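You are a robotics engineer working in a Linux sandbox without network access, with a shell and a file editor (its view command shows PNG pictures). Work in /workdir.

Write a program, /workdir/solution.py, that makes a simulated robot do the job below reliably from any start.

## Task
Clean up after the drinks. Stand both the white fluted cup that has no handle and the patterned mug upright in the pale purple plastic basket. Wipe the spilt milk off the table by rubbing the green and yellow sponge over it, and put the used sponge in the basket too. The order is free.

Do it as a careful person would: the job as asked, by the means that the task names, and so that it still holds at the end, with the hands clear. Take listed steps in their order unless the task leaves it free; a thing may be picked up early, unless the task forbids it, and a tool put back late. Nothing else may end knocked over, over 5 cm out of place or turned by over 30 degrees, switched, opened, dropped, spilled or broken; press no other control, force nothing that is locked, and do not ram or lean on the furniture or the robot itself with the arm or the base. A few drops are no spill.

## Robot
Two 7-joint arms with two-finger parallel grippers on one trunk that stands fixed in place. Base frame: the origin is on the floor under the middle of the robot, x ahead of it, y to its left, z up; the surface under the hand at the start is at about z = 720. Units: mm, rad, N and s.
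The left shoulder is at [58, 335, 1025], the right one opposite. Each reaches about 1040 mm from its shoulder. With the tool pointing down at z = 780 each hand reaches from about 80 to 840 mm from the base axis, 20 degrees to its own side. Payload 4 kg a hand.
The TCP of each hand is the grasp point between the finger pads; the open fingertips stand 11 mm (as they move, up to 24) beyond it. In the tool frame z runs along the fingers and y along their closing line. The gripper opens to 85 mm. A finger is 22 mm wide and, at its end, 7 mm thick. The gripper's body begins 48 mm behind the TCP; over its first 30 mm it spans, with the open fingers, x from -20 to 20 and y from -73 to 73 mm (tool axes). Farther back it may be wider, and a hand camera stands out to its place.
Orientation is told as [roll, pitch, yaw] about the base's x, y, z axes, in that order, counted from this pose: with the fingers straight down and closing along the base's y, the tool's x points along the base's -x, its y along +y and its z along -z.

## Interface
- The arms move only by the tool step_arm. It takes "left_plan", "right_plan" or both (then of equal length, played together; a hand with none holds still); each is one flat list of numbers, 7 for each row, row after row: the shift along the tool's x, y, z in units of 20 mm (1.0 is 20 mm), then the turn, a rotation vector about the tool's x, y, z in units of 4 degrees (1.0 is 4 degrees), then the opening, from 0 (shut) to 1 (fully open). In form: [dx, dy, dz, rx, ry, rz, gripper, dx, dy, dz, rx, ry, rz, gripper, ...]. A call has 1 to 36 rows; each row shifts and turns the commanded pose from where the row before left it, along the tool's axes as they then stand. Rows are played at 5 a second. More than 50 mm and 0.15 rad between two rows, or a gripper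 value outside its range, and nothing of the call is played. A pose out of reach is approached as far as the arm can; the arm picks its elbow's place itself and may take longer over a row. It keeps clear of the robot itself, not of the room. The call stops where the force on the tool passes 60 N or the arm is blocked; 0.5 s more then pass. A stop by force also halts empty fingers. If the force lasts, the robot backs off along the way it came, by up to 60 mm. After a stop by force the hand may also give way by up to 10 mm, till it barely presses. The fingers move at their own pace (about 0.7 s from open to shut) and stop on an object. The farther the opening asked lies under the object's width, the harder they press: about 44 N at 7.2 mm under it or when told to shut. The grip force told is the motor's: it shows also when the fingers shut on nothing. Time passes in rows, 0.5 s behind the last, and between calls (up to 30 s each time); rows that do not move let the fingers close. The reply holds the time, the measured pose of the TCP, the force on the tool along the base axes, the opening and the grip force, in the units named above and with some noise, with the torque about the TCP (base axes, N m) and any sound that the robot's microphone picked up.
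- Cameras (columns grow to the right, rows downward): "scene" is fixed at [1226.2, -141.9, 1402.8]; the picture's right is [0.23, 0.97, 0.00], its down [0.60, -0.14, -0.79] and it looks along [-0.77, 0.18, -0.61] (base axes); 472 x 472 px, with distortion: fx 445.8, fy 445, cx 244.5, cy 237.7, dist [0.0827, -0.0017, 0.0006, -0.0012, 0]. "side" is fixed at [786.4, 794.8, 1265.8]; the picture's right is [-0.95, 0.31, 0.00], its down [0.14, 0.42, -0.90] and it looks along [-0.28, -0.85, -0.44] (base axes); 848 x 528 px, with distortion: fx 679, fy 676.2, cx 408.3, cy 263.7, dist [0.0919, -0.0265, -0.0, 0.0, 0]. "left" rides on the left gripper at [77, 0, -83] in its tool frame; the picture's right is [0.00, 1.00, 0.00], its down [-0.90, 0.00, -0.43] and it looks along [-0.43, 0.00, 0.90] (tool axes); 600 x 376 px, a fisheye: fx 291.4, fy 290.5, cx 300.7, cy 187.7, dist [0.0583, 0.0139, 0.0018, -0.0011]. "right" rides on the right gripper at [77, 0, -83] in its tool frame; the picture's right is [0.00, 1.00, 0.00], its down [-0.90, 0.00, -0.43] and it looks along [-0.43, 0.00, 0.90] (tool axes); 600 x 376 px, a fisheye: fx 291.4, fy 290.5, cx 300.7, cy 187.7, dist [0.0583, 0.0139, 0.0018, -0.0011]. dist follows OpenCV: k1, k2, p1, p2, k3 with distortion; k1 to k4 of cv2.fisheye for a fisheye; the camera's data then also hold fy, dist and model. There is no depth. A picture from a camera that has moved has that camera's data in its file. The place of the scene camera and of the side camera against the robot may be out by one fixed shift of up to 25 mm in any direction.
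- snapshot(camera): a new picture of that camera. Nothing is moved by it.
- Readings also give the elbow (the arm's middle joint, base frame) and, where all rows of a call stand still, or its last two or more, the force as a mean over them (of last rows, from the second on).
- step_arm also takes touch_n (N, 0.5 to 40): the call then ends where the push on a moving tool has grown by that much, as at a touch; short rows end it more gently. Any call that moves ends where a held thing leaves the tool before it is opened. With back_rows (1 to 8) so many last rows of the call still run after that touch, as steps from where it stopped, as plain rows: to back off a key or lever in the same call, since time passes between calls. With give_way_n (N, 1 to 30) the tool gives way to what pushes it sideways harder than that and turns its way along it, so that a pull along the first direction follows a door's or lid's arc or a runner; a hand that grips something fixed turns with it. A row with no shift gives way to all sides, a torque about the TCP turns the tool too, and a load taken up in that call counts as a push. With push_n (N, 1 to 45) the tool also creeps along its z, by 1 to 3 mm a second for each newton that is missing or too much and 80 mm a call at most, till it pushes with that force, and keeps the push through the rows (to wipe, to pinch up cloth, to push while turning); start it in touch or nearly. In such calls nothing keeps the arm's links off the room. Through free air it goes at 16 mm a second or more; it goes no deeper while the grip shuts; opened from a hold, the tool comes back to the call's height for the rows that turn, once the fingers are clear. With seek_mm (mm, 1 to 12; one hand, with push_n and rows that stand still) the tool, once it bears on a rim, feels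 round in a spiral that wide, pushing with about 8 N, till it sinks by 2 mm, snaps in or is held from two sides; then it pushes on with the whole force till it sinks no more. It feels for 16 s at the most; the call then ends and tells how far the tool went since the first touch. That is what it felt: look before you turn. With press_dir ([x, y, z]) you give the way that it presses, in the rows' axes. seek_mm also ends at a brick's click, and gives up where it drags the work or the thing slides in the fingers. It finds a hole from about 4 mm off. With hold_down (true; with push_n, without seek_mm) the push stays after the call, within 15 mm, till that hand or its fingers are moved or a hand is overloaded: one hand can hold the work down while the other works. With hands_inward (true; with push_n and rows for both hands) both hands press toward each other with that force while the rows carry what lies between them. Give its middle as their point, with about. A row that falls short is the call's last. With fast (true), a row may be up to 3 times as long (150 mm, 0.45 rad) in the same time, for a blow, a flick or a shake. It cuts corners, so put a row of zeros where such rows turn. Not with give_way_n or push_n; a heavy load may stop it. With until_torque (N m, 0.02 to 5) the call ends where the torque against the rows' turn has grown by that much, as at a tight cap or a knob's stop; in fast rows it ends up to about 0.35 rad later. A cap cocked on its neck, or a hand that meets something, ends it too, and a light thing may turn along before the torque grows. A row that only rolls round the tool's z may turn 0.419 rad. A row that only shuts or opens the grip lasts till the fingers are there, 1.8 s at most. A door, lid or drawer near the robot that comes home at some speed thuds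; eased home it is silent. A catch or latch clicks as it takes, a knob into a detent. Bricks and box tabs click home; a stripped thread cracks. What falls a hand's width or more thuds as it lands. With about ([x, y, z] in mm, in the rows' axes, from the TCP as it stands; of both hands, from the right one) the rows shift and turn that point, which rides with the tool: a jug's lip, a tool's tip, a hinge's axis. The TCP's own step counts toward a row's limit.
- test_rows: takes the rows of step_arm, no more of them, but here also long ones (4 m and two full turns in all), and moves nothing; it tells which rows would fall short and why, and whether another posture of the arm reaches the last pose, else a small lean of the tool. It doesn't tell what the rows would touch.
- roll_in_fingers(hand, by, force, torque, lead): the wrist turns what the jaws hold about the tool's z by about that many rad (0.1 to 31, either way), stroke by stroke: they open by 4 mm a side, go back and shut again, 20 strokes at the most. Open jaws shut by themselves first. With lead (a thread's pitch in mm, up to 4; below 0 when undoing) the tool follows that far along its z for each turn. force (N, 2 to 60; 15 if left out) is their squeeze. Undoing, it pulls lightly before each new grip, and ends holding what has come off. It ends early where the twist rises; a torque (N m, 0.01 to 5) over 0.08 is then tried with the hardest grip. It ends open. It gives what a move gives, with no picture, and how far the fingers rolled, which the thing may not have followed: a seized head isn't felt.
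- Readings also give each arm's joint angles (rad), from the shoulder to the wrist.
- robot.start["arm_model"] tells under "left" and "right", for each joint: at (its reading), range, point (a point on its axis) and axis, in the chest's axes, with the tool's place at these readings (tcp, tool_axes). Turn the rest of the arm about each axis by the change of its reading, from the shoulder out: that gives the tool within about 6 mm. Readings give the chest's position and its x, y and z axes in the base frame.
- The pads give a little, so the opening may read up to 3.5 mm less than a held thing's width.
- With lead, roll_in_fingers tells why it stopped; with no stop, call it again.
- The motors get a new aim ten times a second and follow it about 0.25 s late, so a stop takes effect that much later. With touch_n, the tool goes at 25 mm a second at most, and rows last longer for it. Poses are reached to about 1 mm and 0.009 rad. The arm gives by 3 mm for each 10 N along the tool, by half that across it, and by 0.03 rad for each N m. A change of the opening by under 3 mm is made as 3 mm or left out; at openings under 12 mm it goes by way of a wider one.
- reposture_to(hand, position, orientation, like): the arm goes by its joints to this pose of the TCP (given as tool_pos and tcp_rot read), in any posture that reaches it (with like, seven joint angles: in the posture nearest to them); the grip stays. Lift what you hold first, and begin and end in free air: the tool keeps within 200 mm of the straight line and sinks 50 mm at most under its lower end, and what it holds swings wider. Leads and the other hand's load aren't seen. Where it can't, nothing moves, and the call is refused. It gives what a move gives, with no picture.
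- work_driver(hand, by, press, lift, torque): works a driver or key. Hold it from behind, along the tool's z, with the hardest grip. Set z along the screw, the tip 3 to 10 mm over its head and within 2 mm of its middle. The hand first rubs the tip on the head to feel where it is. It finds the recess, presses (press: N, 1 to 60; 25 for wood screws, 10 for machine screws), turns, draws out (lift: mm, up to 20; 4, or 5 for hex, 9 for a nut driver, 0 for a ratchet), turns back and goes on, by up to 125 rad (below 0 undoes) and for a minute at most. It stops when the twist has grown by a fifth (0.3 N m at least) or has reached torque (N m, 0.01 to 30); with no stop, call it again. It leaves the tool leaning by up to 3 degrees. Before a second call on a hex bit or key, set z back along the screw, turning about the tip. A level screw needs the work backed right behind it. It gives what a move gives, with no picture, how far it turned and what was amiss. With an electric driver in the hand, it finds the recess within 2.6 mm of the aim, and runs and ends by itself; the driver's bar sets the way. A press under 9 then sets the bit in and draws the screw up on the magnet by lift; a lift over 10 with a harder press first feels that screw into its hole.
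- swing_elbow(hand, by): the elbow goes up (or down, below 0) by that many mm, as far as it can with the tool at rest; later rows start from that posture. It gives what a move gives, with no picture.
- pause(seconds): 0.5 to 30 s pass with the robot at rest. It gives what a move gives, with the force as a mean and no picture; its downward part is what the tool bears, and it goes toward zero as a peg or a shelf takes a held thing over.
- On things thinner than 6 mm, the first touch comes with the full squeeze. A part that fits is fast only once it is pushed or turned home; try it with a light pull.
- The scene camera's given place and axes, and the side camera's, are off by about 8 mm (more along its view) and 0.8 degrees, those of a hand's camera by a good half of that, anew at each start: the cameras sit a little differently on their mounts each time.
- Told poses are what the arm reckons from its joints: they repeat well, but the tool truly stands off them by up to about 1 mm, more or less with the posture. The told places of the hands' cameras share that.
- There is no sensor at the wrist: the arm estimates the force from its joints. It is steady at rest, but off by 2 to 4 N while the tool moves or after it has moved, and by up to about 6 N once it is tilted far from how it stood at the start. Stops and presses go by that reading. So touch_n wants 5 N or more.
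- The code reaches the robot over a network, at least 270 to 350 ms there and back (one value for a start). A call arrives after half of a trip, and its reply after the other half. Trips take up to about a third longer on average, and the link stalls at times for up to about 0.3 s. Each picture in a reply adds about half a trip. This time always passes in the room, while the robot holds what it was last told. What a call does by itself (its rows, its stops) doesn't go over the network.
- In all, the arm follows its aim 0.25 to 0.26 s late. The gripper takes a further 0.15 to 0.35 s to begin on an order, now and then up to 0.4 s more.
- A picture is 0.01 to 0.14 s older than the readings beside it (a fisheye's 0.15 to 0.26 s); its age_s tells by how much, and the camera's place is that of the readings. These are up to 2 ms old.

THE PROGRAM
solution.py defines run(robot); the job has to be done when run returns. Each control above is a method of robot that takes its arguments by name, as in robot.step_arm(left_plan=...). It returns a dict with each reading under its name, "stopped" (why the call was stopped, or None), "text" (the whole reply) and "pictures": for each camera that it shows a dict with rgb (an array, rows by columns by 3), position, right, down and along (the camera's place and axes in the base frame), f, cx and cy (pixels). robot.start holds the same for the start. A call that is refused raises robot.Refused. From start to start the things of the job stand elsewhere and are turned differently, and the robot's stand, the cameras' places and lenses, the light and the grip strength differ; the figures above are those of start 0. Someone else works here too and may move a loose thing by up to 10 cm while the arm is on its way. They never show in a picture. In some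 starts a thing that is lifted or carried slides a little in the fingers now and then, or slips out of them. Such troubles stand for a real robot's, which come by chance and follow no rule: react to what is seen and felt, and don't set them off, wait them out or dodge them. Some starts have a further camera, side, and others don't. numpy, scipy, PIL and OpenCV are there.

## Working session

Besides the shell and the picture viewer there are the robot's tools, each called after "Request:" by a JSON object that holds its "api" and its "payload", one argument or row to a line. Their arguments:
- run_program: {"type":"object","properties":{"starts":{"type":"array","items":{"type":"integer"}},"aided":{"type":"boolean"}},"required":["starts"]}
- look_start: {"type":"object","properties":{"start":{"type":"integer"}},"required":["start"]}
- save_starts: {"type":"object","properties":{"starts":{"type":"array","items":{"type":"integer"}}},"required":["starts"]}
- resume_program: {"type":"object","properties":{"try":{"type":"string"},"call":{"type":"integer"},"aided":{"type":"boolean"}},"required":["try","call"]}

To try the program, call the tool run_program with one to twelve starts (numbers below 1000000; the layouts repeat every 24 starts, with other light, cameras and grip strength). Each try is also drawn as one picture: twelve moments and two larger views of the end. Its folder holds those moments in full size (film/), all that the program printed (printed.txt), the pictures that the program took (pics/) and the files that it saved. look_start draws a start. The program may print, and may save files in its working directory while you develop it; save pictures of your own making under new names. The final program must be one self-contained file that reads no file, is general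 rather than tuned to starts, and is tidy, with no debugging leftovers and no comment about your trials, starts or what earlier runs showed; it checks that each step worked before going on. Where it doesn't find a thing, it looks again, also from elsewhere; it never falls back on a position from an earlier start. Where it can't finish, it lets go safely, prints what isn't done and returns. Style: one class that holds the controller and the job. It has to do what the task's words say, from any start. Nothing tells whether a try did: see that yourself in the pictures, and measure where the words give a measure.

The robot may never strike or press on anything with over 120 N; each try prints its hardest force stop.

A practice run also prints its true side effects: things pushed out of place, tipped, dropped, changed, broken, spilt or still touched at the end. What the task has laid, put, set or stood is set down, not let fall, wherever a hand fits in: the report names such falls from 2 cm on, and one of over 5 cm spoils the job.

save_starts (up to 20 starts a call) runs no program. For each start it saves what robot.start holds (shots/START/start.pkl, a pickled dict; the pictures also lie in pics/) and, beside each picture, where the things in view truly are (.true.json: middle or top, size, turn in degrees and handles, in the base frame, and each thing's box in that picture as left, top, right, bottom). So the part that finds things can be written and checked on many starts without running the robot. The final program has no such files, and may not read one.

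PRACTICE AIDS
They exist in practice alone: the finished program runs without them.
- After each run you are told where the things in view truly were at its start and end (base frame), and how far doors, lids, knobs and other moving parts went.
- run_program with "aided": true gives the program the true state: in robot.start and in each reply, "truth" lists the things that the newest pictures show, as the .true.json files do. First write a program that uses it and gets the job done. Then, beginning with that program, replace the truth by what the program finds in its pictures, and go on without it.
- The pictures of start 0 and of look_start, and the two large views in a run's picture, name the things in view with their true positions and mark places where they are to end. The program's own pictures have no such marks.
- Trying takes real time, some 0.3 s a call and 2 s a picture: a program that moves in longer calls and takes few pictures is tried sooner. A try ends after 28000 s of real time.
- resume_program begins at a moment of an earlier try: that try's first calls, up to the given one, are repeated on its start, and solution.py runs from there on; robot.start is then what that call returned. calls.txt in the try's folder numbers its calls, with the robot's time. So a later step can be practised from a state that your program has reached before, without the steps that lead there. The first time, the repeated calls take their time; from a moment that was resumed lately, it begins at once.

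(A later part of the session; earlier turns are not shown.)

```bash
        hand, middle = self.active, self.rub()
        sides = shifted(lookout(shifted([middle] * 2, up=190)), left=[-190, 190])
        slack = self.slack(hand, sides)
        sides, before = sides[slack >= min(slack.max(), 0.05)], None
        for _ in range(5):
            views = []
            for pose in sides:
                self.travel(hand, pose)
                views.append(self.look(hand))
            change = max(self.changed_area(*pair, self.milk) for pair in zip(before, views)) if before else np.inf
            DEBUG("change", change)
            if not self.find_milk(views) and change < 100:
                self.wiped = True
                return
            before = views
            self.rub()
        raise RuntimeError("some milk stays on the table")

    # ------------------------------------------------------------------ the job

    def undone(self):
        steps = [name for name in ("cup", "mug") if not self.in_basket(name) or self.kind[name] != name]
        if not self.wiped:
            return steps + ["milk", "sponge"]
        return steps + ([] if self.in_basket("sponge") else ["sponge"])

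    def unseen(self, step):
        seen = {*self.places, self.held, None if self.milk is None else "milk"}
        return {"basket", step, "sponge" if step == "milk" else step} - seen

    def let_go(self):
        """Sets down whatever is still held and frees the hand."""
        hand = self.active
        if self.held and self.grips() and not self.set_down(self.table_spots(self.held)):
            self.feel(hand, shifted(self.pose[hand], up=TABLE - self.held_place(self.pose[hand])[2] - 10), 6.0)
            self.release()
        self.held = None
        if hand:
            self.set_opening(hand, FULL_OPENING)
            self.rise(hand)

    def attempt(self, action, *arguments):
        try:
            action(*arguments)
            return True
        except (RuntimeError, self.robot.Refused) as trouble:
            print("Trouble:", trouble)
            DEBUG("TROUBLE", trouble)
            return False

    def run(self):
        """Looks, does what is left, and looks again, until nothing is left or only steps that failed too often."""
        failures = collections.Counter()
        for count in range(10):
            if not self.attempt(self.survey, 40.0 * (count % 3)):
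                continue
            steps = [step for step in self.undone() if failures[step] < TRIES]
            if not steps:
                break
            for step in steps:
                if step == "sponge" and not self.wiped and failures["milk"] < TRIES:
                    continue
                if self.unseen(step):
                    print("Can't see:", ", ".join(self.unseen(step)))
                    failures[step] += 1
                elif not (self.attempt(self.wipe) if step == "milk" else self.attempt(self.stow, step)):
                    failures[step] += 1
                    self.attempt(self.let_go) or self.attempt(self.let_go)
                    break
        self.attempt(self.park, SIDE)
        print("Not done: " + ", ".join(self.undone()) if self.undone() else "Done.")


def run(robot):
    CleanUp(robot).run()
E
python - <<'E'
import sys; sys.path.insert(0,'/workdir/dev')
from edit import *
sub('part_job.py','        kind, self.kind[name] = self.kind[name], self.kind[name]\n','')
sub('part_job.py','''            detected = self.detect([name], views, region) or fallen and self.detect(FALLEN[name], views, region)
''','''            detected = self.detect([name], views, region)
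            if not detected and (fallen or kind != name):
                detected = self.detect(FALLEN[name], views, region)
''')
sub('part_head.py','import functools','import collections\nimport functools')
sub('part_head.py','HOOK_OPENING = 45.0\n','HOOK_OPENING = 45.0\nTRIES = 4\n')
between('part_motion.py','    def park(','    def travel','''    def go(self, goals):
        """Takes empty hands to their goals together."""
        stopped = self.play({hand: self.route(hand, self.pose[hand], goal, False)[0] for hand, goal in goals.items()})
        if stopped and stopped != FELL_SHORT:
            raise RuntimeError(stopped)

    def park(self, hands):
        rest = {hand: np.array([330.0, 540.0 * SIDE[hand], 1080.0, 0.0, 0.0]) for hand in hands}
        rest = {hand: pose for hand, pose in rest.items() if np.linalg.norm(self.pose[hand][:3] - pose[:3]) > 30}
        for hand in rest:
            self.rise(hand)
        if rest:
            self.go(rest)

''')
sub('part_motion.py','''        self.rise(hand)
        self.move(hand, *self.route(''','''        self.rise(hand)
        if not np.allclose(self.pose[hand], goal):
            self.move(hand, *self.route(''')
sub('part_motion.py','''        height = TABLE + LIFT + (GRASP_HEIGHT["sponge"] if self.held is None else -self.hold[2])
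        if self.pose[hand][2] < height - 5:''','''        height = TABLE + LIFT + (-self.hold[2] if self.held and hand == self.active else GRASP_HEIGHT["sponge"])
        if self.pose[hand][2] < height - 5:''')
E
cat > debug_tail.py <<'E'


import pickle
_LOG, _JOB, _LOOKS = [], [], []
FAULTS = {}
def DEBUG(*args):
    out = []
    for a in args:
        if isinstance(a, (np.ndarray, list, float, np.floating)):
            a = np.round(np.asarray(a, float), 1 if np.abs(a).max() > 7 else 2).tolist()
        out.append(str(a))
    _LOG.append('%5.1f ' % (_JOB[0].reading['time'] if _JOB else 0) + ' '.join(out))
def SAVE(mount):
    pickle.dump(mount, open('mount.pkl', 'wb')); return ''
class Logged(CleanUp):
    def look(self, hand):
        _LOOKS.append(dict(hand=hand, pose=self.pose[hand].copy(), gap=self.gap(hand), held=self.held, hold=self.hold, active=self.active, time=self.reading['time'],
                           places={k: v.copy() for k, v in self.places.items()}, kind=dict(self.kind), milk=self.milk, clutter=self.clutter))
        return super().look(hand)
    def set_down(self, spots, lean=None):
        fault = FAULTS.pop(self.held, None)
        if fault:
            fault(self)
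        return super().set_down(spots, lean)
    def rub(self):
        fault = FAULTS.pop('rub', None)
        if fault:
            fault(self)
        return super().rub()
def run(robot):
    job = Logged(robot); _JOB.append(job)
    try:
        job.run()
    finally:
        open('log.txt', 'w').write('\n'.join(_LOG) + '\n'); pickle.dump(_LOOKS, open('looks.pkl', 'wb'))
E
sed -i "s/sponge\\\\|mount\\\\|held/sponge\\\\|mount\\\\|held\\\\|patch\\\\|detect\\\\|joints/" lg.sh; cat lg.sh
sed -i 's/d=j.plan_drop(spots)/d=j.plan_drop(spots,j.pose[j.active][4])/; s/d\[4:\],j.hold,j.hold\[3:\]/d[4:],j.hold[:3],j.hold[3:]/' t6.py
./build.sh && python t6.py | cut -c1-200 | grep -i "none\|nodrop\|relay\|c[5-9]"
cat > t12.py <<'E'
from replay import *
r=R('008_start18'); j=r.j
for n in FALLEN: j.locate(n,r.survey,WORKSPACE)
print(j.find_milk(r.survey)); j.places.pop('mug'); j.places.pop('cup'); S._LOG[:]=[l for l in S._LOG if 'patch' in l]
for ks in((75,76,79,80,82,83),):
    vs=[r.view(k) for k in ks]
    for n in FALLEN:
        t=time.time(); j.locate(n,vs,WORKSPACE,True); print(n,time.time()-t)
j.on_table=[(580,234),(940,-112),(836,339),(600,100)]; j.clutter=j.find_clutter(vs)
for h in SIDE: j.pose[h]=np.array([430,200*SIDE[h],1110,0,0.])
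t=time.time(); print(j.plan_stand_up('mug'),time.time()-t)
print('\n'.join(S._LOG))
E
python t12.py
```

```text
#!/bin/bash
# lg.sh run... : the log without the plain sightings
for r in "$@"; do echo "== $r"; grep -v '^.....\s\(basket\|cup\|mug\|sponge\|mount\|held\|patch\|detect\|joints\) ' /workdir/runs/$r/log.txt | tr -d '[],' | cut -c1-${W:-110}; done
0 cup l(665 170 h-30 l8)(384 -155 h-30 l8) c0.3 RELAY r(829 -176 h0 l24)(710 -60 h0 l24) c0.7 mug r(710 -60 h0 l8)(282 -162 h150 l8) c1.1 sp l(595 269 h-5 l0)(324 -34 h0 l0) c0.0 2s
2 cup l(451 316 h-30 l0)(543 -44 h-30 l0) c0.7 mug r(692 -170 h20 l0)(441 -46 h30 l0) c0.4 HOOK l(913 194 h-15 l36)(749 238 h-15 l16) sponge NONE 4s
17 cup l(643 -232 h-40 l24)(758 210 h20 l24) c0.7 mug l(353 226 h-40 l0)(658 228 h20 l0) c0.3 FETCH l(378 -168 h26 l0)(410 -60 h30 l0) c0.0 sponge NONE 4s
18 cup l(580 234 h-30 l8)(434 -116 h-30 l8) c0.3 RELAY r(952 -124 h-10 l48)(710 180 h0 l48) c2.8 mug l(710 180 h-10 l0)(332 -123 h-30 l0) c0.4 HOOK l(891 339 h0 l24)(761 339 h0 l16) sp l(706 339 h-92 
19 cup l(586 266 h50 l8)(510 -114 h50 l8) c0.3 RELAY r(956 -102 h30 l48)(650 210 h10 l48) c2.8 mug l(650 210 h10 l8)(496 -215 h-60 l8) c0.4 FETCH r(919 28 h39 l48)(543 234 h20 l48) c2.8 sp l(560 240 h
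21 cup l(576 -50 h30 l36)(880 236 h30 l36) c2.0 mug l(386 50 h30 l24)(857 137 h-30 l24) c6.6 sp l(497 -207 h-117 l8)(742 195 h-60 l8) c0.1 1s
True
basket 0.21969985961914062
cup 0.3292350769042969
mug 5.988683462142944
sponge 0.14493680000305176
None 0.09300470352172852
  0.0 patch [600.9, 101.5, 720.5] 1743 0.97 80.2
  0.0 patch [612.4, 406.4, 720.5] 9 -0.07 3.82
  0.0 patch [622.4, 364.8, 720.5] 29 0.19 9.3
  0.0 patch [652.2, 412.9, 720.5] 27 -0.09 7.6
  0.0 patch [728.9, 377.3, 720.5] 157 0.09 5.48
  0.0 basket [377.7, -50.8, 720.0, -1.5] [-0.1, 0.01, 0.0, 0.0]
  0.0 detect cup 0.99 [0.0, 0.99, 0.0, 0.0]
  0.0 cup [432.9, -119.1, 723.0, 0.0] None
  0.0 detect mug 0.0 [0.0, 0.0, 0.0, 0.0]
  0.0 detect lying mug 0.63 [0.63, 0.62, 0.0, 0.0, 0.0, 0.0]
  0.0 lying mug [723.8, 275.5, 720.0, -0.4] None
  0.0 sponge [835.0, 337.0, 720.0, 1.5] [0.75, -0.3, 0.0, -0.02]
```

```bash
cd /workdir/dev; ls; cat build.sh; cat part_head.py part_init.py part_motion.py
```

```text
E0.pkl
a.png
b.png
build.sh
common.py
debug_tail.py
edit.py
film.py
hand0.png
lab.py
lg.sh
mounts.pkl
part_head.py
part_init.py
part_job.py
part_motion.py
part_plan.py
part_vision.py
reach.py
replay.py
scene0.png
scene1.png
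show.py
survey_probe.py
t1.py
t10.py
t11.py
t12.py
t2.py
t3.py
t4.py
t5.py
t6.py
t7.py
t8.py
t9.py
test_vis.py
vis.py
#!/bin/bash
# usage: build.sh [final]
cd /workdir/dev
cat part_head.py part_init.py part_motion.py part_vision.py part_plan.py part_job.py > /tmp/all.py
if [ "$1" = final ]; then grep -v '^ *DEBUG(' /tmp/all.py > ../solution.py
else cat /tmp/all.py debug_tail.py > ../solution.py; fi
python -m py_compile ../solution.py && rm -rf ../__pycache__
"""Clean up after the drinks: cup and mug into the basket, wipe up the milk, sponge into the basket.

Lengths are in mm and angles in rad, in the robot's base frame; heights count from the table top.
A hand pose is (x, y, z, heading, lean): the fingers lean from straight down toward the heading,
they close level and across it, and the hand's camera is on the upper side.
"""
import collections
import functools
import itertools

import cv2
import numpy as np
from scipy.optimize import least_squares, minimize
from scipy.spatial import cKDTree
from scipy.spatial.transform import Rotation

TABLE = 720.0
WORKSPACE = (200.0, 1060.0, -480.0, 480.0)
SEEN_FROM_ALL_SIDES = (292.0, *WORKSPACE[1:])

# The robot.
SIDE = {"left": 1, "right": -1}
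SHOULDER = np.array([58.0, 335.0, 1025.0])
UPPER_ARM, FOREARM, WRIST_TO_TCP = 421.0, 314.5, 309.5
FINGERS_DOWN = np.diag([-1.0, 1.0, -1.0])
FULL_OPENING = 85.0
FELL_SHORT = "the arm fell short of its aim"
CAMERA = (77.0, -83.0)  # along the tool's x and z
MOUNT_SPREAD = np.array([3.0, 3.0, 3.0, 0.005, 0.005, 0.005])

# The things, and the kinds of shape that they take when they have fallen over.
FALLEN = {"basket": [], "cup": ["lying cup"], "mug": ["lying mug"],
          "sponge": ["upturned sponge", "sponge on edge", "sponge on end"]}
LIP_RADIUS, LIP_WIDTH = 36.7, 4.2
LIP_HEIGHT = {"cup": 74.5, "mug": 86.0}
PROFILE = {"cup": ([0, 6, 15, 28, 42, 52, 62, 75], [21, 26, 32, 36, 36, 34, 33.5, 36.7]),  # heights, radii
           "mug": ([0, 5, 12, 25, 40, 55, 70, 86], [24, 31, 36, 39, 38, 35.5, 33.5, 36.7])}
HANDLE = np.array([[46.0, 71.0], [54.0, 70.0], [62.0, 65.0], [67.0, 56.0], [68.0, 45.0], [63.0, 32.0]])
SPONGE = {"sponge": (48, 33, 32), "upturned sponge": (48, 33, 32),  # half length, half width, height
          "sponge on edge": (48, 16, 66), "sponge on end": (33, 16, 96)}
BASKET_RIM = np.array([165.0, 128.0, 88.0])
BASKET_FLOOR = np.array([146.0, 107.0, 3.0])
BASKET_CORNER, BASKET_HANDLE_RISE = 40.0, 15.0

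# How they are handled.
GRASP_HEIGHT = {"cup": 49.0, "mug": 59.0, "lying cup": 39.0, "lying mug": 43.0,
                "sponge": 32.0, "upturned sponge": 32.0, "sponge on edge": 40.0, "sponge on end": 65.0}
GRASP_OPENING = {kind: 0.82 * SPONGE[kind][1] if kind in SPONGE else 56.0 for kind in GRASP_HEIGHT}
LIFT = 130.0
HEADINGS = np.radians(np.arange(-210, 211, 10))
LEANS = np.radians([0, 8, 16, 24, 30, 36, 42, 48, 54])
STAND_UP_LEANS = np.radians([-45, -35, -25, -15, 35, 45])
WIPE_LEAN, WIPE_FORCE, WIPE_PASSES = np.radians(25), 7.0, 6
HOOK_OPENING = 45.0
TRIES = 4


def wrap(angle):
    return (angle + np.pi) % (2 * np.pi) - np.pi


def unit(angle):
    return np.stack([np.cos(angle), np.sin(angle)], -1)


def at_height(xy, height):
    xy = np.asarray(xy, float)
    return np.concatenate([xy, np.broadcast_to(TABLE + height, xy.shape[:-1])[..., None]], -1)


def to_base(points, place):
    """Points given in a thing's own frame, for the thing at place (x, y, z of its foot, yaw)."""
    place = np.asarray(place, float)[..., None, :]
    c, s = np.cos(place[..., 3]), np.sin(place[..., 3])
    x, y, z = points.T[:3]
    return place[..., :3] + np.stack([c * x - s * y, s * x + c * y, z + 0 * c], -1)


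def to_own(xy, place):
    offset = np.asarray(xy, float)[..., :2] - place[:2]
    return np.stack([offset @ unit(place[3]), offset @ unit(place[3] + np.pi / 2)], -1)


def rounded_rectangle(half_x, half_y, corner, height, spacing):
    """Points along a level outline and their outward normals."""
    inner = np.array([half_x, half_y]) - corner
    hubs = inner * np.array([[1, 1], [-1, 1], [-1, -1], [1, -1], [1, 1]])
    points, normals = [], []
    for k in range(4):
        arc = unit((k + np.linspace(0, 1, max(2, int(1.57 * corner / spacing)), endpoint=False)) * np.pi / 2)
        out = unit((k + 1) * np.pi / 2)
        side = np.linspace(hubs[k], hubs[k + 1], int(np.linalg.norm(hubs[k + 1] - hubs[k]) / spacing), endpoint=False)
        points += [hubs[k] + corner * arc, side + corner * out]
        normals += [arc, np.tile(out, (len(side), 1))]
    points, normals = np.concatenate(points), np.concatenate(normals)
    return np.c_[points, np.full(len(points), height)], np.c_[normals, np.zeros(len(points))]


def plane(region, cell, height):
    """A grid of points on a level plane; rows run along x and columns along y."""
    x0, x1, y0, y1 = region
    return at_height(np.stack(np.meshgrid(np.arange(x0, x1, cell), np.arange(y0, y1, cell), indexing="ij"), -1), height)


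def around(xy, half):
    return xy[0] - half, xy[0] + half, xy[1] - half, xy[1] + half


def disc(radius):
    return cv2.getStructuringElement(cv2.MORPH_ELLIPSE, (2 * radius + 1, 2 * radius + 1))


def blur(image, sigma):
    return cv2.GaussianBlur(image, (0, 0), sigma)


def lattice(*axes):
    """Every combination of the rows of these arrays, joined along the last axis."""
    axes = [np.asarray(axis, float).reshape(len(axis), -1) for axis in axes]
    indices = np.meshgrid(*(np.arange(len(axis)) for axis in axes), indexing="ij")
    return np.concatenate([axis[index] for axis, index in zip(axes, indices)], -1)


def tool_axes(poses):
    heading, lean = poses[..., 3], poses[..., 4]
    ahead, c, s = unit(heading), np.cos(lean)[..., None], np.sin(lean)[..., None]
    x, z = np.concatenate([ahead * c, s], -1), np.concatenate([ahead * s, -c], -1)
    return np.stack([x, np.cross(z, x), z], -1)


def shifted(poses, ahead=0.0, left=0.0, up=0.0):
    poses = np.array(poses, float)
    poses[..., :2] += np.asarray(ahead)[..., None] * unit(poses[..., 3])
    poses[..., :2] += np.asarray(left)[..., None] * unit(poses[..., 3] + np.pi / 2)
    poses[..., 2] += up
    return poses


def lookout(poses):
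    """The poses, moved so that the camera has the spot of the table below them just above its picture's middle."""
    lean, height = poses[..., 4], poses[..., 2] - TABLE
    c, s = np.cos(lean), np.sin(lean)
    ahead, above = CAMERA[0] * c + CAMERA[1] * s, CAMERA[0] * s - CAMERA[1] * c
    return shifted(poses, ahead=-ahead - (height + above) * np.tan(lean - np.radians(15)))


def righted(lean):
    """The lean at which a vessel that was taken lying at this lean is upright."""
    return lean - np.copysign(np.pi / 2, lean)


def crowding(clearance):
    """The cost of passing so near to something."""
    return np.where(clearance < 2, np.inf, (np.maximum(24 - clearance, 0) / 10) ** 2)


class CleanUp:
    """Finds the things with the hand cameras, plans each move clear of the rest, and checks every step."""

    def __init__(self, robot):
        self.robot = robot
        self.reading = robot.start
        self.opening = {hand: FULL_OPENING for hand in SIDE}
        self.mount = {hand: np.zeros(6) for hand in SIDE}
        self.aim, self.pose = {}, {}
        self.active = None
        self.held, self.hold = None, None
        self.places, self.kind = {}, {name: name for name in FALLEN}
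        self.milk, self.wiped = None, False
        self.clutter = np.zeros((0, 3))
        self.on_table = []
        for hand in SIDE:
            self.take_measured_pose(hand)

    # ------------------------------------------------------------------ moving

    def gap(self, hand):
        return self.reading[hand + "_finger_gap"]

    def measured(self, hand):
        axes = Rotation.from_euler("xyz", self.reading[hand + "_tcp_rot"]).as_matrix() @ FINGERS_DOWN
        return np.array(self.reading[hand + "_tool_pos"], float), axes

    def take_measured_pose(self, hand):
        position, axes = self.aim[hand] = self.measured(hand)
        arm = position - SHOULDER * [1, SIDE[hand], 1]
        wound = np.arctan2(arm[1], arm[0]) - SIDE[hand] * self.reading[hand + "_joint angles"][6]
        heading = wound + wrap(np.arctan2(axes[0, 1], -axes[1, 1]) - wound)
        self.pose[hand] = np.r_[position, heading, np.arctan2(axes[:2, 2] @ unit(heading), -axes[2, 2])]

    def rows(self, hand, poses, step):
        """The rows of step_arm that lead through the poses, and the pose at the end of each."""
        rows, passed, start = [], [], self.pose[hand]
        position, axes = self.aim[hand]
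        for goal in poses:
            count = max(np.linalg.norm((goal - start)[:3]) / step, np.linalg.norm((goal - start)[3:]) / 0.13, 1)
            for pose in np.linspace(start, goal, int(np.ceil(count)) + 1)[1:]:
                turn = Rotation.from_matrix(axes.T @ tool_axes(pose)).as_rotvec()
                parts = int(np.linalg.norm(turn) / 0.145) + 1
                for _ in range(parts):
                    shift = (pose[:3] - position) @ axes / parts
                    rows.append([*shift / 20, *turn / parts / np.radians(4), self.opening[hand] / FULL_OPENING])
                    passed.append(pose)
                    axes = axes @ Rotation.from_rotvec(turn / parts).as_matrix()
                position = pose[:3]
            start = goal
        return rows, passed

    def play(self, paths, step=42.0, **options):
        """Moves the hands through their poses together; tells why they stopped early, or None."""
        plans = {hand: self.rows(hand, poses, step) for hand, poses in paths.items()}
        length = max(len(rows) for rows, _ in plans.values())
        for hand, (rows, passed) in plans.items():
            passed += passed[-1:] * (length - len(rows))
            rows += [[0.0] * 6 + rows[-1][6:]] * (length - len(rows))
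        for first in range(0, length, 36):
            chunk = {hand + "_plan": np.ravel(rows[first:first + 36]).tolist() for hand, (rows, _) in plans.items()}
            self.reading = self.robot.step_arm(**chunk, **options)
            stopped = self.reading["stopped"]
            for hand, (_, passed) in plans.items():
                pose = self.pose[hand] = passed[first:first + 36][-1]
                self.aim[hand] = pose[:3], tool_axes(pose)
                position, axes = self.measured(hand)
                error = np.linalg.norm(position - pose[:3]) + 150 * np.linalg.norm(axes - tool_axes(pose))
                if stopped or "push_n" in options or error > 8:
                    self.take_measured_pose(hand)
                if error > 25 and not stopped and "push_n" not in options:
                    stopped = FELL_SHORT
                if error > 8 and "push_n" not in options and "touch_n" not in options:
                    DEBUG("off", hand, error, position - pose[:3], self.reading[hand + "_joint angles"], self.slack(hand, pose), stopped)
            if stopped:
                return stopped
        return None

    def move(self, hand, *poses, **options):
        stopped = self.play({hand: poses}, **options)
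        if stopped == FELL_SHORT:
            stopped = self.play({hand: poses[-1:]}, step=15.0)
        if stopped:
            raise RuntimeError(stopped)

    def feel(self, hand, pose, force=8.0):
        """Goes slowly to the pose or to the first touch; tells how far short of the pose the hand is."""
        way = pose - self.pose[hand]
        creep = np.linspace(pose - way * min(20 / (np.linalg.norm(way[:3]) + 1), 1), pose, 8)
        stopped = self.play({hand: creep}, step=10.0, touch_n=force)
        if self.held and not self.grips():
            raise RuntimeError(f"the {self.held} left the fingers")
        return np.linalg.norm(self.pose[hand][:3] - pose[:3]) if stopped else 0.0

    def set_opening(self, hand, opening):
        self.opening[hand] = opening
        self.play({hand: [self.pose[hand]] * 3})

    def rise(self, hand):
        """Goes straight up until the hand, and what it holds, is above everything on the table."""
        height = TABLE + LIFT + (-self.hold[2] if self.held and hand == self.active else GRASP_HEIGHT["sponge"])
        if self.pose[hand][2] < height - 5:
            self.move(hand, shifted(self.pose[hand], up=height - self.pose[hand][2]), step=25.0)

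    @staticmethod
    def slack(hand, poses):
        """How far the arm, with its elbow up, is from its limits and from a straight wrist (about in rad)."""
        _, closing, fingers = np.moveaxis(tool_axes(poses), -1, 0)
        arm = poses[..., :3] - WRIST_TO_TCP * fingers - SHOULDER * [1, SIDE[hand], 1]
        span = np.linalg.norm(arm, axis=-1)
        azimuth = np.arctan2(arm[..., 1], arm[..., 0])
        at_wrist = np.arccos(np.clip((span ** 2 + FOREARM ** 2 - UPPER_ARM ** 2) / (2 * span * FOREARM), -1, 1))
        dip = at_wrist - np.arcsin(arm[..., 2] / span)
        _, across, forearm = np.moveaxis(tool_axes(np.stack([azimuth] * 4 + [np.pi / 2 - dip], -1)), -1, 0)
        hinge = np.cross(fingers, forearm)
        bend = np.arccos((fingers * forearm).sum(-1))
        twist = np.arctan2((fingers * across).sum(-1), (hinge * across).sum(-1))
        roll = np.arctan2((np.cross(closing, hinge) * fingers).sum(-1), (closing * hinge).sum(-1))
        roll = poses[..., 3] - azimuth + wrap(roll - poses[..., 3] + azimuth)
        return np.min([(724 - span) / 100, (span - 290) / 100, bend - 0.25, 1.95 - bend,
                       2.0 - np.abs(twist), 2.6 - np.abs(roll)], axis=0)

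    def route(self, hand, start, goal, loaded):
        """The shortest way through one more pose that keeps the posture sound, and whether it does."""
        middle = (start + goal) / 2
        shoulder = SHOULDER[:2] * [1, SIDE[hand]]
        outward = (middle[:2] - shoulder) / np.linalg.norm(middle[:2] - shoulder)
        spots = [middle[:2], start[:2], goal[:2], *(shoulder + np.outer([450, 550, 650, 750], outward))]
        leans = [middle[4]] if loaded else [middle[4], start[4], goal[4], 0.0]
        vias = lattice(spots, [middle[2]], np.linspace(start[3], goal[3], 5), leans).reshape(-1, 5)
        paths = np.concatenate([np.linspace(start, vias, 12), np.linspace(vias, goal, 12)])
        slack = self.slack(hand, paths)
        lack = np.maximum(min(slack[0, 0], slack[-1, 0], 0.05) - slack.min(0), 0)
        length = np.linalg.norm(np.diff(paths, axis=0) * [1, 1, 1, 300, 300], axis=-1).sum(0)
        best = (length + 10000 * lack).argmin()
        return [vias[best], goal], lack[best] < 0.08

    def untangle(self, hand):
        """Brings an empty arm that is folded the wrong way back to its elbow-up posture."""
        joints = self.reading[hand + "_joint angles"]
        DEBUG("joints", hand, joints)
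        if max(abs(joints[0]), abs(joints[2]), abs(joints[4])) < 2.0 and joints[1] > -0.35 and joints[5] > 0:
            return
        pose = np.array([450.0, 280.0 * SIDE[hand], 1080.0, 0.0, 0.0])
        orientation = Rotation.from_matrix(tool_axes(pose) @ FINGERS_DOWN).as_euler("xyz")
        self.reading = self.robot.reposture_to(hand=hand, position=pose[:3].tolist(), orientation=orientation.tolist(),
                                               like=[0.1, 0.3, 0.0, 1.5, 0.0, 1.3, -0.1])
        self.take_measured_pose(hand)

    def go(self, goals):
        """Takes empty hands to their goals together."""
        stopped = self.play({hand: self.route(hand, self.pose[hand], goal, False)[0] for hand, goal in goals.items()})
        if stopped and stopped != FELL_SHORT:
            raise RuntimeError(stopped)

    def park(self, hands):
        rest = {hand: np.array([330.0, 540.0 * SIDE[hand], 1080.0, 0.0, 0.0]) for hand in hands}
        rest = {hand: pose for hand, pose in rest.items() if np.linalg.norm(self.pose[hand][:3] - pose[:3]) > 30}
        for hand in rest:
            self.rise(hand)
        if rest:
            self.go(rest)

    def travel(self, hand, goal):
        """Takes a hand to a pose above the things, with the other arm out of its way."""
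        self.park(set(SIDE) - {hand})
        self.active = hand
        self.rise(hand)
        if not np.allclose(self.pose[hand], goal):
            self.move(hand, *self.route(hand, self.pose[hand], goal, bool(self.held))[0])
```

```bash
cd /workdir/dev; cat part_vision.py
```

```text
    # ------------------------------------------------------------------ cameras

    def make_view(self, hand, picture):
        """A picture with the channels that are searched and a mask of what the own fingers leave free."""
        view = dict(picture, hand=hand)
        u, _, v = np.linalg.svd(np.array([picture["right"], picture["down"], picture["along"]], float).T)
        view["axes"] = u @ v
        rgb = picture["rgb"].astype(np.float32)
        red, green, blue = np.moveaxis(rgb, 2, 0)
        view["grey"] = rgb.mean(2)
        view["light"] = np.log(view["grey"] + 10)
        view["green"] = blur(3 * (green - np.maximum(red, blue)) / (view["grey"] + 20), 0.7)
        view["vivid"] = blur(3 * (green - blue) / (view["grey"] + 20), 0.7)
        view["warm"] = blur(np.log((red + 10) / (blue + 10)), 0.7)
        view["free"] = np.ones(red.shape, np.float32)
        shut = 1 - self.gap(hand) / FULL_OPENING
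        finger = (np.array([[85, 37], [140, 37], [215, 100], [280, 200], [60, 200]])
                  - shut * np.array([[110, 25], [100, 25], [90, 25], [70, 0], [100, 0]]))
        for sign in (1, -1):
            cv2.fillPoly(view["free"], [np.int32(finger * [sign, 1] + [view["cx"], view["cy"]])], 0)
        view["free"][-22:] = 0
        return view

    def look(self, hand):
        view = self.make_view(hand, self.robot.snapshot(camera=hand)["pictures"][hand])
        if self.held and hand == self.active:
            return self.without(view, [to_base(self.surface(self.kind[self.held]), self.held_place(self.pose[hand]))], 8)
        return view

    def camera_frame(self, view, mount=None):
        mount = self.mount[view["hand"]] if mount is None else mount
        axes = view["axes"]
        return view["position"] + axes @ mount[:3], axes @ Rotation.from_rotvec(mount[3:]).as_matrix()

    def project(self, view, points):
        origin, axes = self.camera_frame(view)
        x, y, z = np.moveaxis(((points - origin) @ axes).astype(np.float32), -1, 0)
        radius = np.hypot(x, y) + 1e-6
        angle = np.minimum(np.arctan2(radius, z), 1.5)
        k = [float(value) for value in view["dist"]]
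        if view.get("model") == "fisheye":
            t = angle * angle
            scale = angle * (1 + t * (k[0] + t * (k[1] + t * (k[2] + t * k[3])))) / radius
        else:
            slope = np.tan(np.minimum(angle, 0.9))
            scale = slope * (1 + slope ** 2 * (k[0] + slope ** 2 * k[1])) / radius
        return np.stack([view["cx"] + view["f"] * scale * x, view["cy"] + view["fy"] * scale * y], -1)

    @staticmethod
    def at_pixels(view, pixels, *channels):
        """The values of the picture's channels at an array of pixels; 'free' is zero outside the picture."""
        table = pixels.reshape(-1, *pixels.shape[-2:]).astype(np.float32)
        return [cv2.remap(view[name], table, None, cv2.INTER_LINEAR,
                          borderMode=cv2.BORDER_CONSTANT if name == "free" else cv2.BORDER_REPLICATE
                          ).reshape(pixels.shape[:-1]) for name in channels]

    def sample(self, view, points, *channels):
        return self.at_pixels(view, self.project(view, points), *channels)

    def without(self, view, clouds, margin=4):
        """The view with the outlines of these point clouds masked out."""
        free = view["free"].copy()
        for cloud in clouds:
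            hull = cv2.convexHull(np.int32(np.round(self.project(view, cloud))))
            cv2.fillPoly(free, [hull], 0)
            cv2.polylines(free, [hull], True, 0, 2 * margin)
        return dict(view, free=free)

    def calibrate(self, views):
        """Finds how the hand cameras sit on their mounts, by making the views agree on the table's grain."""
        cell, half, reach = 2.0, 12, 8
        grid = plane(WORKSPACE, cell, 0.0)
        grain, usable = [], []
        for view in views:
            light, free = self.sample(view, grid, "light", "free")
            grain.append(blur(light, 1.0) - blur(light, 4.0))
            square = np.ones((2 * (half + reach) + 1,) * 2, np.uint8)
            usable.append(cv2.erode(np.uint8(free > 0.99), square, borderValue=0))
        pairs = []
        for a, b in itertools.combinations(range(len(views)), 2):
            matches = []
            for i, j in np.argwhere((usable[a] & usable[b])[::16, ::16]) * 16:
                wide = half + reach
                fit = cv2.matchTemplate(grain[b][i - wide:i + wide + 1, j - wide:j + wide + 1],
                                        grain[a][i - half:i + half + 1, j - half:j + half + 1], cv2.TM_CCOEFF_NORMED)
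                u, v = np.unravel_index(fit.argmax(), fit.shape)
                if fit[u, v] < 0.6 or min(u, v) == 0 or max(u, v) == 2 * reach:
                    continue
                before, after = fit[[u - 1, u], [v, v - 1]], fit[[u + 1, u], [v, v + 1]]
                sharpness = 2 * fit[u, v] - before - after
                if sharpness.min() > 0.03:
                    shift = np.array([u, v]) - reach + (after - before) / (2 * sharpness)
                    matches.append([grid[i, j], grid[i, j] + cell * np.r_[shift, 0]])
            if matches:
                frames = [self.camera_frame(views[k]) for k in (a, b)]
                pairs.append([(views[k], (points - origin) @ axes)
                              for k, points, (origin, axes) in zip((a, b), np.swapaxes(matches, 0, 1), frames)])
        if not pairs:
            return

        def mounts(x):
            return dict(zip(SIDE, x.reshape(2, 6) * MOUNT_SPREAD))

        def on_table(view, rays, x):
            origin, axes = self.camera_frame(view, mounts(x)[view["hand"]])
            rays = rays @ axes.T
            return origin[:2] + rays[:, :2] * (TABLE - origin[2]) / rays[:, 2:]

        def mismatch(x):
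            return np.concatenate([on_table(*a, x) - on_table(*b, x) for a, b in pairs])

        x = np.zeros(12)
        for tolerance in (4.0, 2.0, 1.0, 1.0):
            weight = 1 / (1 + (mismatch(x) ** 2).sum(1, keepdims=True) / tolerance ** 2)
            x = least_squares(lambda y: np.r_[(mismatch(y) * weight).ravel(), y], x, max_nfev=4).x
        self.mount.update(mounts(x))

    # ------------------------------------------------------------------ shapes

    @staticmethod
    @functools.cache
    def outline(name):
        """The top edge by which an upright thing is recognised, with its normals."""
        if name in LIP_HEIGHT:
            return rounded_rectangle(LIP_RADIUS, LIP_RADIUS, LIP_RADIUS, LIP_HEIGHT[name], 2.0)
        if name == "sponge":
            return rounded_rectangle(*SPONGE[name][:2], 6.0, SPONGE[name][2] - 2.5, 2.0)
        points, normals = rounded_rectangle(*BASKET_RIM[:2], BASKET_CORNER, BASKET_RIM[2], 4.0)
        level = np.abs(points[:, 1]) > 60
        return points[level], normals[level]

    @staticmethod
    @functools.cache
    def surface(kind):
        """Points on a thing's surface, in its own frame; a lying vessel's lip points along x."""
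        if kind in SPONGE:
            length, width, top = SPONGE[kind]
            rings = [(1, height) for height in np.linspace(2, top, top // 12 + 1)] + [(0.7, top), (0.3, top)]
            return np.concatenate([rounded_rectangle(size * length, size * width, 4.0, height, 5.0)[0] for size, height in rings])
        if kind == "basket":
            rings = [rounded_rectangle(*size[:2], BASKET_CORNER, size[2], 6.0)[0]
                     for size in np.linspace(BASKET_FLOOR, BASKET_RIM - [8, 8, 0], 13)]
            rim = rounded_rectangle(*BASKET_RIM[:2], BASKET_CORNER, BASKET_RIM[2], 6.0)[0]
            rim[:, 2] += BASKET_HANDLE_RISE * np.clip(1.5 - np.abs(rim[:, 1]) / 50, 0, 1)
            return np.concatenate(rings + [rim, rim * [0.965, 1, 1]])
        name = kind.split()[-1]
        body = np.concatenate([rounded_rectangle(r, r, r, height, 6.0)[0] for height, r in zip(*PROFILE[name])])
        if kind != name:
            return body[:, ::-1] + [-GRASP_HEIGHT[name], 0, max(PROFILE[name][1])]
        handle = [np.c_[HANDLE[:, 0] + dx, np.full(len(HANDLE), dy), HANDLE[:, 1] + dz]
                  for dx, dy, dz in ((0, 5, 0), (0, -5, 0), (5, 0, 0), (0, 0, 5))]
        return np.concatenate([body, *handle]) if name == "mug" else body

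    def cloud(self, name):
        return to_base(self.surface(self.kind[name]), self.places[name])

    # ------------------------------------------------------------------ finding things

    def candidates(self, name, views, region, count=3):
        """The places in a region where the views' edges best follow the thing's outline."""
        (points, normals), channel = self.outline(name), "green" if name == "sponge" else "light"
        cell = 4.0 if name == "basket" else 2.0
        half = int(np.linalg.norm(points[:, :2], axis=1).max() / cell) + 2
        grid = plane(np.add(region, half * cell * np.array([-1, 1, -1, 1])), cell, points[0, 2])
        edges = np.zeros((3, *grid.shape[:2]), np.float32)
        for view in views:
            image, free = self.sample(view, grid, channel, "free")
            free = cv2.erode(np.float32(free > 0.99), disc(1))
            slope = np.array(np.gradient(blur(image, 0.8)))
            edges[:2] += free * slope / (np.hypot(*slope) + 0.06)
            edges[2] += free
        found = []
        for yaw in [0.0] if name in LIP_HEIGHT else np.radians(np.arange(0, 180, 4)):
            cells = np.int32(np.round(to_base(points, [0, 0, 0, yaw])[:, :2] / cell)) + half
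            kernel = np.zeros((3, 2 * half + 1, 2 * half + 1), np.float32)
            weights = np.c_[-to_base(normals, [0, 0, 0, yaw])[:, :2], np.ones(len(cells))] / len(cells)
            np.add.at(kernel, (slice(None), cells[:, 0], cells[:, 1]), weights.T)
            along_x, along_y, seen = (cv2.matchTemplate(e, k, cv2.TM_CCORR) for e, k in zip(edges, kernel))
            score = (along_x + along_y) / (seen + 0.15 * len(views))
            for _ in range(count):
                i, j = np.unravel_index(score.argmax(), score.shape)
                found.append((score[i, j], *grid[i + half, j + half, :2], TABLE, yaw))
                cv2.circle(score, (int(j), int(i)), int(30 / cell), -1, -1)
        best = []
        for _, *place in sorted(found, reverse=True):
            if len(best) < count and all(np.hypot(*(place[:2] - other[:2])) > 25 for other in best):
                best.append(np.array(place))
        return best

    def fallen_candidates(self, kind, views, region):
        """The places in a region, among those that look the right colour, where a fallen thing's silhouette fits best."""
        grid = plane(region, 12.0, 28.0)
        total, seen = np.zeros((2, *grid.shape[:2]))
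        for view in views:
            light, vivid, free = self.sample(view, grid, "light", "vivid", "free")
            total += free * (vivid > 0.6 if kind in SPONGE else light > np.percentile(view["light"], 20) + 0.6)
            seen += free
        spots = grid[total > 0.75 * np.maximum(seen, 1)] - [0, 0, 28.0]
        others = [place[:2] for name, place in self.places.items() if name not in kind and name != "basket"]
        spots = [spot for spot in spots if all(np.hypot(*(spot[:2] - other)) > 45 for other in others)]

        def score(place):
            return self.agreement(self.edge_contrast(kind, views, place, 4.0))
        best = []
        for place in sorted((np.r_[spot, yaw] for spot in spots for yaw in (0, np.pi / 2)), key=score, reverse=True):
            if len(best) < 3 and all(np.hypot(*(place - other)[:2]) > 30 for other in best):
                best.append(place)
        turned = [np.array([[*place[:2] + shift * unit(yaw), place[2], yaw] for yaw in half for shift in (0, 12)])
                  for place in best for half in np.radians(np.arange(0, 360, 15)).reshape(4, -1)]
        return sorted((max(places, key=score) for places in turned), key=score, reverse=True)[:5]

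    def edge_pixels(self, kind, view, place, width):
        """Pixels just inside and just outside a thing's top edge (a lip has two) or, if it has fallen, its silhouette."""
        if kind in FALLEN:
            points, normals = self.outline(kind)
            points, normals = to_base(points, place), to_base(normals, [0, 0, 0, place[3]])
            pixel = np.linalg.norm(points.mean(0) - view["position"]) / view["f"]
            step = width * max(pixel, 1.5 if kind == "basket" else 0.8)
            offsets = [-step, step] + ([step - LIP_WIDTH, -step - LIP_WIDTH] if kind in LIP_HEIGHT else [])
            return self.project(view, points + np.multiply.outer(offsets, normals))
        hull = cv2.convexHull(np.float32(self.project(view, to_base(self.surface(kind), place))))[:, 0]
        along = np.cumsum(np.linalg.norm(hull - np.roll(hull, 1, 0), axis=1))
        marks = np.linspace(0, along[-1], 60, endpoint=False)
        pixels = np.stack([np.interp(marks, along, axis, period=along[-1] + 1e-6) for axis in hull.T], -1)
        normals = (np.roll(pixels, -1, 0) - np.roll(pixels, 1, 0))[:, ::-1] * [1, -1]
        step = width * max(along[-1] / 200, 1)
        return pixels + np.multiply.outer([-step, step], normals / (np.linalg.norm(normals, axis=1, keepdims=True) + 1e-6))

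    def edge_contrast(self, kind, views, place, width=1.5):
        """The drop across the thing's edge at each of its points in each view; NaN where a view doesn't show it."""
        channel, scale = ("grey", 150) if kind not in SPONGE else ("green" if kind == "sponge" else "vivid", 1.5)
        drops = []
        for view in views:
            image, free = self.at_pixels(view, self.edge_pixels(kind, view, place, width), channel, "free")
            drops.append(np.where(free.min(0) > 0.99, (image[::2] - image[1::2]).max(0) / scale, np.nan))
        return np.array(drops)

    @staticmethod
    def agreement(drops):
        """About the share of the edge in view that is there."""
        return np.nansum(np.clip(drops / 0.15, -1, 1)) / (np.isfinite(drops).sum() + 2)

    def refine(self, kind, views, place, free_height=False):
        """Moves the thing's edge onto the pictures'; gives the place, the share of the edge found and the share seen."""
        scale = np.diag([2.0, 2.0, 3.0, 0.015 if kind == "basket" else 0.04 if kind in FALLEN else 0.12])
        scale = scale[[True, True, free_height, kind not in LIP_HEIGHT]]
        simplex = np.r_[np.zeros((1, len(scale))), np.eye(len(scale))]
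        for width in (2.5, 1.2):
            def loss(x):
                drops = self.edge_contrast(kind, views, place + x @ scale, width)
                return -np.nansum(drops) / (np.isfinite(drops).sum() + 10)
            options = {"initial_simplex": simplex, "xatol": 0.05, "fatol": 1.0, "maxfev": 120}
            place = place + minimize(loss, simplex[0], method="Nelder-Mead", options=options).x @ scale
        drops = self.edge_contrast(kind, views, place)
        return place, self.agreement(drops), np.isfinite(drops).mean(1).sum()

    def handle_direction(self, views, place):
        """Where the mug's handle stands out as a bright ridge, and how clearly."""
        yaws = np.radians(np.arange(0, 360, 3))
        places = np.c_[np.tile(place[:3], (len(yaws), 1)), yaws]
        ridge = np.concatenate([np.insert(HANDLE[:5], 1, side, axis=1) for side in (0, -11, 11)])
        total, seen = np.zeros(len(yaws)), np.zeros(len(yaws))
        for view in views:
            light, free = (a.reshape(len(yaws), 3, -1) for a in self.sample(view, to_base(ridge, places), "light", "free"))
            free = free.min(1) > 0.99
            total += (np.clip(light[:, 0] - light[:, 1:].max(1), -0.3, 1) * free).sum(1)
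            seen += free.sum(1)
        score = total / (seen + len(views))
        score = score + (np.roll(score, 1) + np.roll(score, -1)) / 2
        return wrap(yaws[score.argmax()]), score.max() / 2

    def fit(self, kind, views, place):
        """How well the views show a thing of this kind near the place (0 if they don't), and its refined place."""
        place, found, seen = self.refine(kind, views, place, free_height=kind in FALLEN)
        foot = TABLE + (0.0 if kind == "basket" else self.foot_height(kind, place))
        if found < (0.72 if kind in FALLEN else 0.6) or seen < 0.4 or abs(place[2] - foot) > (5.5 if kind in LIP_HEIGHT else 18):
            return 0.0, None
        return found, self.refine(kind, views, np.r_[place[:2], foot, place[3]])[0]

    def detect(self, kinds, views, region):
        """The kind and the place of the thing that fits best in the region, or None."""
        fits = [(*self.fit(kind, views, place), kind) for kind in kinds
                for place in (self.candidates if kind in FALLEN else self.fallen_candidates)(kind, views, region)]
        found, place, kind = max(fits, key=lambda fit: fit[0], default=(0, None, None))
        DEBUG("detect", kind, found, [fit[0] for fit in fits] + [0])
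        return (kind, place) if found else None

    def bare_end(self, views, place):
        """The basket's place, turned so that its x axis points away from the warm white paper on its floor."""
        floor = to_base(lattice(np.r_[-100:-35:4, 40:105:4], np.arange(-48, 49, 4), [5]).reshape(-1, 3), place)
        ahead = to_own(floor, place)[:, 0] > 0
        total, seen = np.zeros(len(floor)), np.zeros(len(floor))
        for view in views:
            warm, free = self.sample(view, floor, "warm", "free")
            sight = view["position"] - floor
            at_rim = to_own(floor + sight * (BASKET_RIM[2] + BASKET_HANDLE_RISE) / sight[:, 2:], place)
            free = (free > 0.99) & (np.abs(at_rim) < BASKET_RIM[:2] - 16).all(-1)
            if min(free[ahead].sum(), free[~ahead].sum()) > 30:
                total += free * (warm - (warm[free & ahead].mean() + warm[free & ~ahead].mean()) / 2)
                seen += free
        if not seen.any():
            return None
        return place if total[ahead].sum() < 0 else np.r_[place[:3], wrap(place[3] + np.pi)]

    def white_patches(self, views, region):
        """The sharp-edged white patches that all views put on the same spot of the table, the clearest first;
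        each with the width of its broadest part."""
        grid = plane(region, 2.0, 0.5)
        clouds = [self.cloud(name) for name in self.places]
        layers = []
        for view in views:
            light, free = self.sample(self.without(view, clouds, 2), grid, "light", "free")
            layers.append(np.where(free > 0.99, light - np.percentile(view["light"], 35), np.nan))
        layers = np.sort(layers, axis=0)
        seen = np.isfinite(layers).sum(0)
        low, high = (np.nan_to_num(np.take_along_axis(layers, np.int64(seen * share)[None], 0)[0]) for share in (0.25, 0.6))
        count, labels = cv2.connectedComponents(np.uint8(low > 0.8))
        patches = []
        for label in range(1, count):
            patch = np.uint8(labels == label)
            inside = patch - cv2.erode(patch, disc(2)) > 0
            outside = (cv2.dilate(patch, disc(3)) - cv2.dilate(patch, disc(1)) > 0) & (seen > 0)
            if 8 < patch.sum() < 8000 and outside.any():
                edge = np.median(low[inside]) - np.median(high[outside])
                width = 4 * cv2.distanceTransform(patch, cv2.DIST_L2, 3).max()
                DEBUG("patch", grid[patch > 0].mean(0), patch.sum(), edge, width)
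                if edge > 0.4:
                    patches.append((edge * width, grid[patch > 0], width))
        return [patch[1:] for patch in sorted(patches, key=lambda patch: -patch[0])]

    def find_milk(self, views):
        """Notes the spill, or what is still white of it; tells whether any white is seen."""
        if self.milk is None:
            self.milk = next((points for points, width in self.white_patches(views, WORKSPACE) if width > 45), None)
            return self.milk is not None
        known = cKDTree(self.milk)
        white = [points for points, _ in self.white_patches(views, around(self.milk.mean(0), 130.0))
                 if known.query(points)[0].min() < 6]
        self.milk = np.concatenate([self.milk] + [points[known.query(points)[0] > 3] for points in white])
        return bool(white)

    def changed_area(self, before, after, points):
        """The area round these points of the table that differs between two views from the same pose."""
        grid = plane(around(points.mean(0), 100.0), 2.0, 0.5)
        (first, free), (second, free_too) = (self.sample(view, grid, "light", "free") for view in (before, after))
        usable = cv2.erode(np.uint8(free * free_too > 0.99), disc(2)) > 0
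        near = cKDTree(points).query(grid)[0] < 15
        change = blur(second - first, 1.5)
        return 4.0 * (np.abs(change - np.median(change[usable]))[usable & near] > 0.07).sum() if usable.any() else 0.0

    def find_clutter(self, views):
        """Points where nearly all views see something that is neither the table nor a thing of the job."""
        clouds = [self.cloud(name) for name in self.places] + ([] if self.milk is None else [self.milk])
        marked = []
        for view in views:
            odd = np.zeros(view["free"].shape, bool)
            for channel, limit in ((blur(view["light"], 0.7) - 2, 0.33), (view["warm"] + 2, 0.2)):
                odd |= np.abs(channel - cv2.medianBlur(np.uint8(np.clip(channel * 64, 0, 255)), 51) / 64) > limit
            marked.append(dict(self.without(view, clouds), odd=np.float32(cv2.dilate(np.uint8(odd), disc(1)))))
        points = []
        for height in np.arange(5.0, 120.0, 10.0):
            grid = plane(SEEN_FROM_ALL_SIDES, 4.0, height)
            odd, free = np.swapaxes([self.sample(view, grid, "odd", "free") for view in marked], 0, 1) > 0.5
            points.append(grid[(free.sum(0) >= 3) & ((odd & free).sum(0) > 0.8 * free.sum(0))])
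        points = np.concatenate(points)
        if len(points) and clouds:
            points = points[cKDTree(np.concatenate(clouds)[:, :2]).query(points[:, :2])[0] > 20]
        if len(points):
            points = points[cKDTree(points).query_ball_point(points, 12.0, return_length=True) >= 5]
        return points
```

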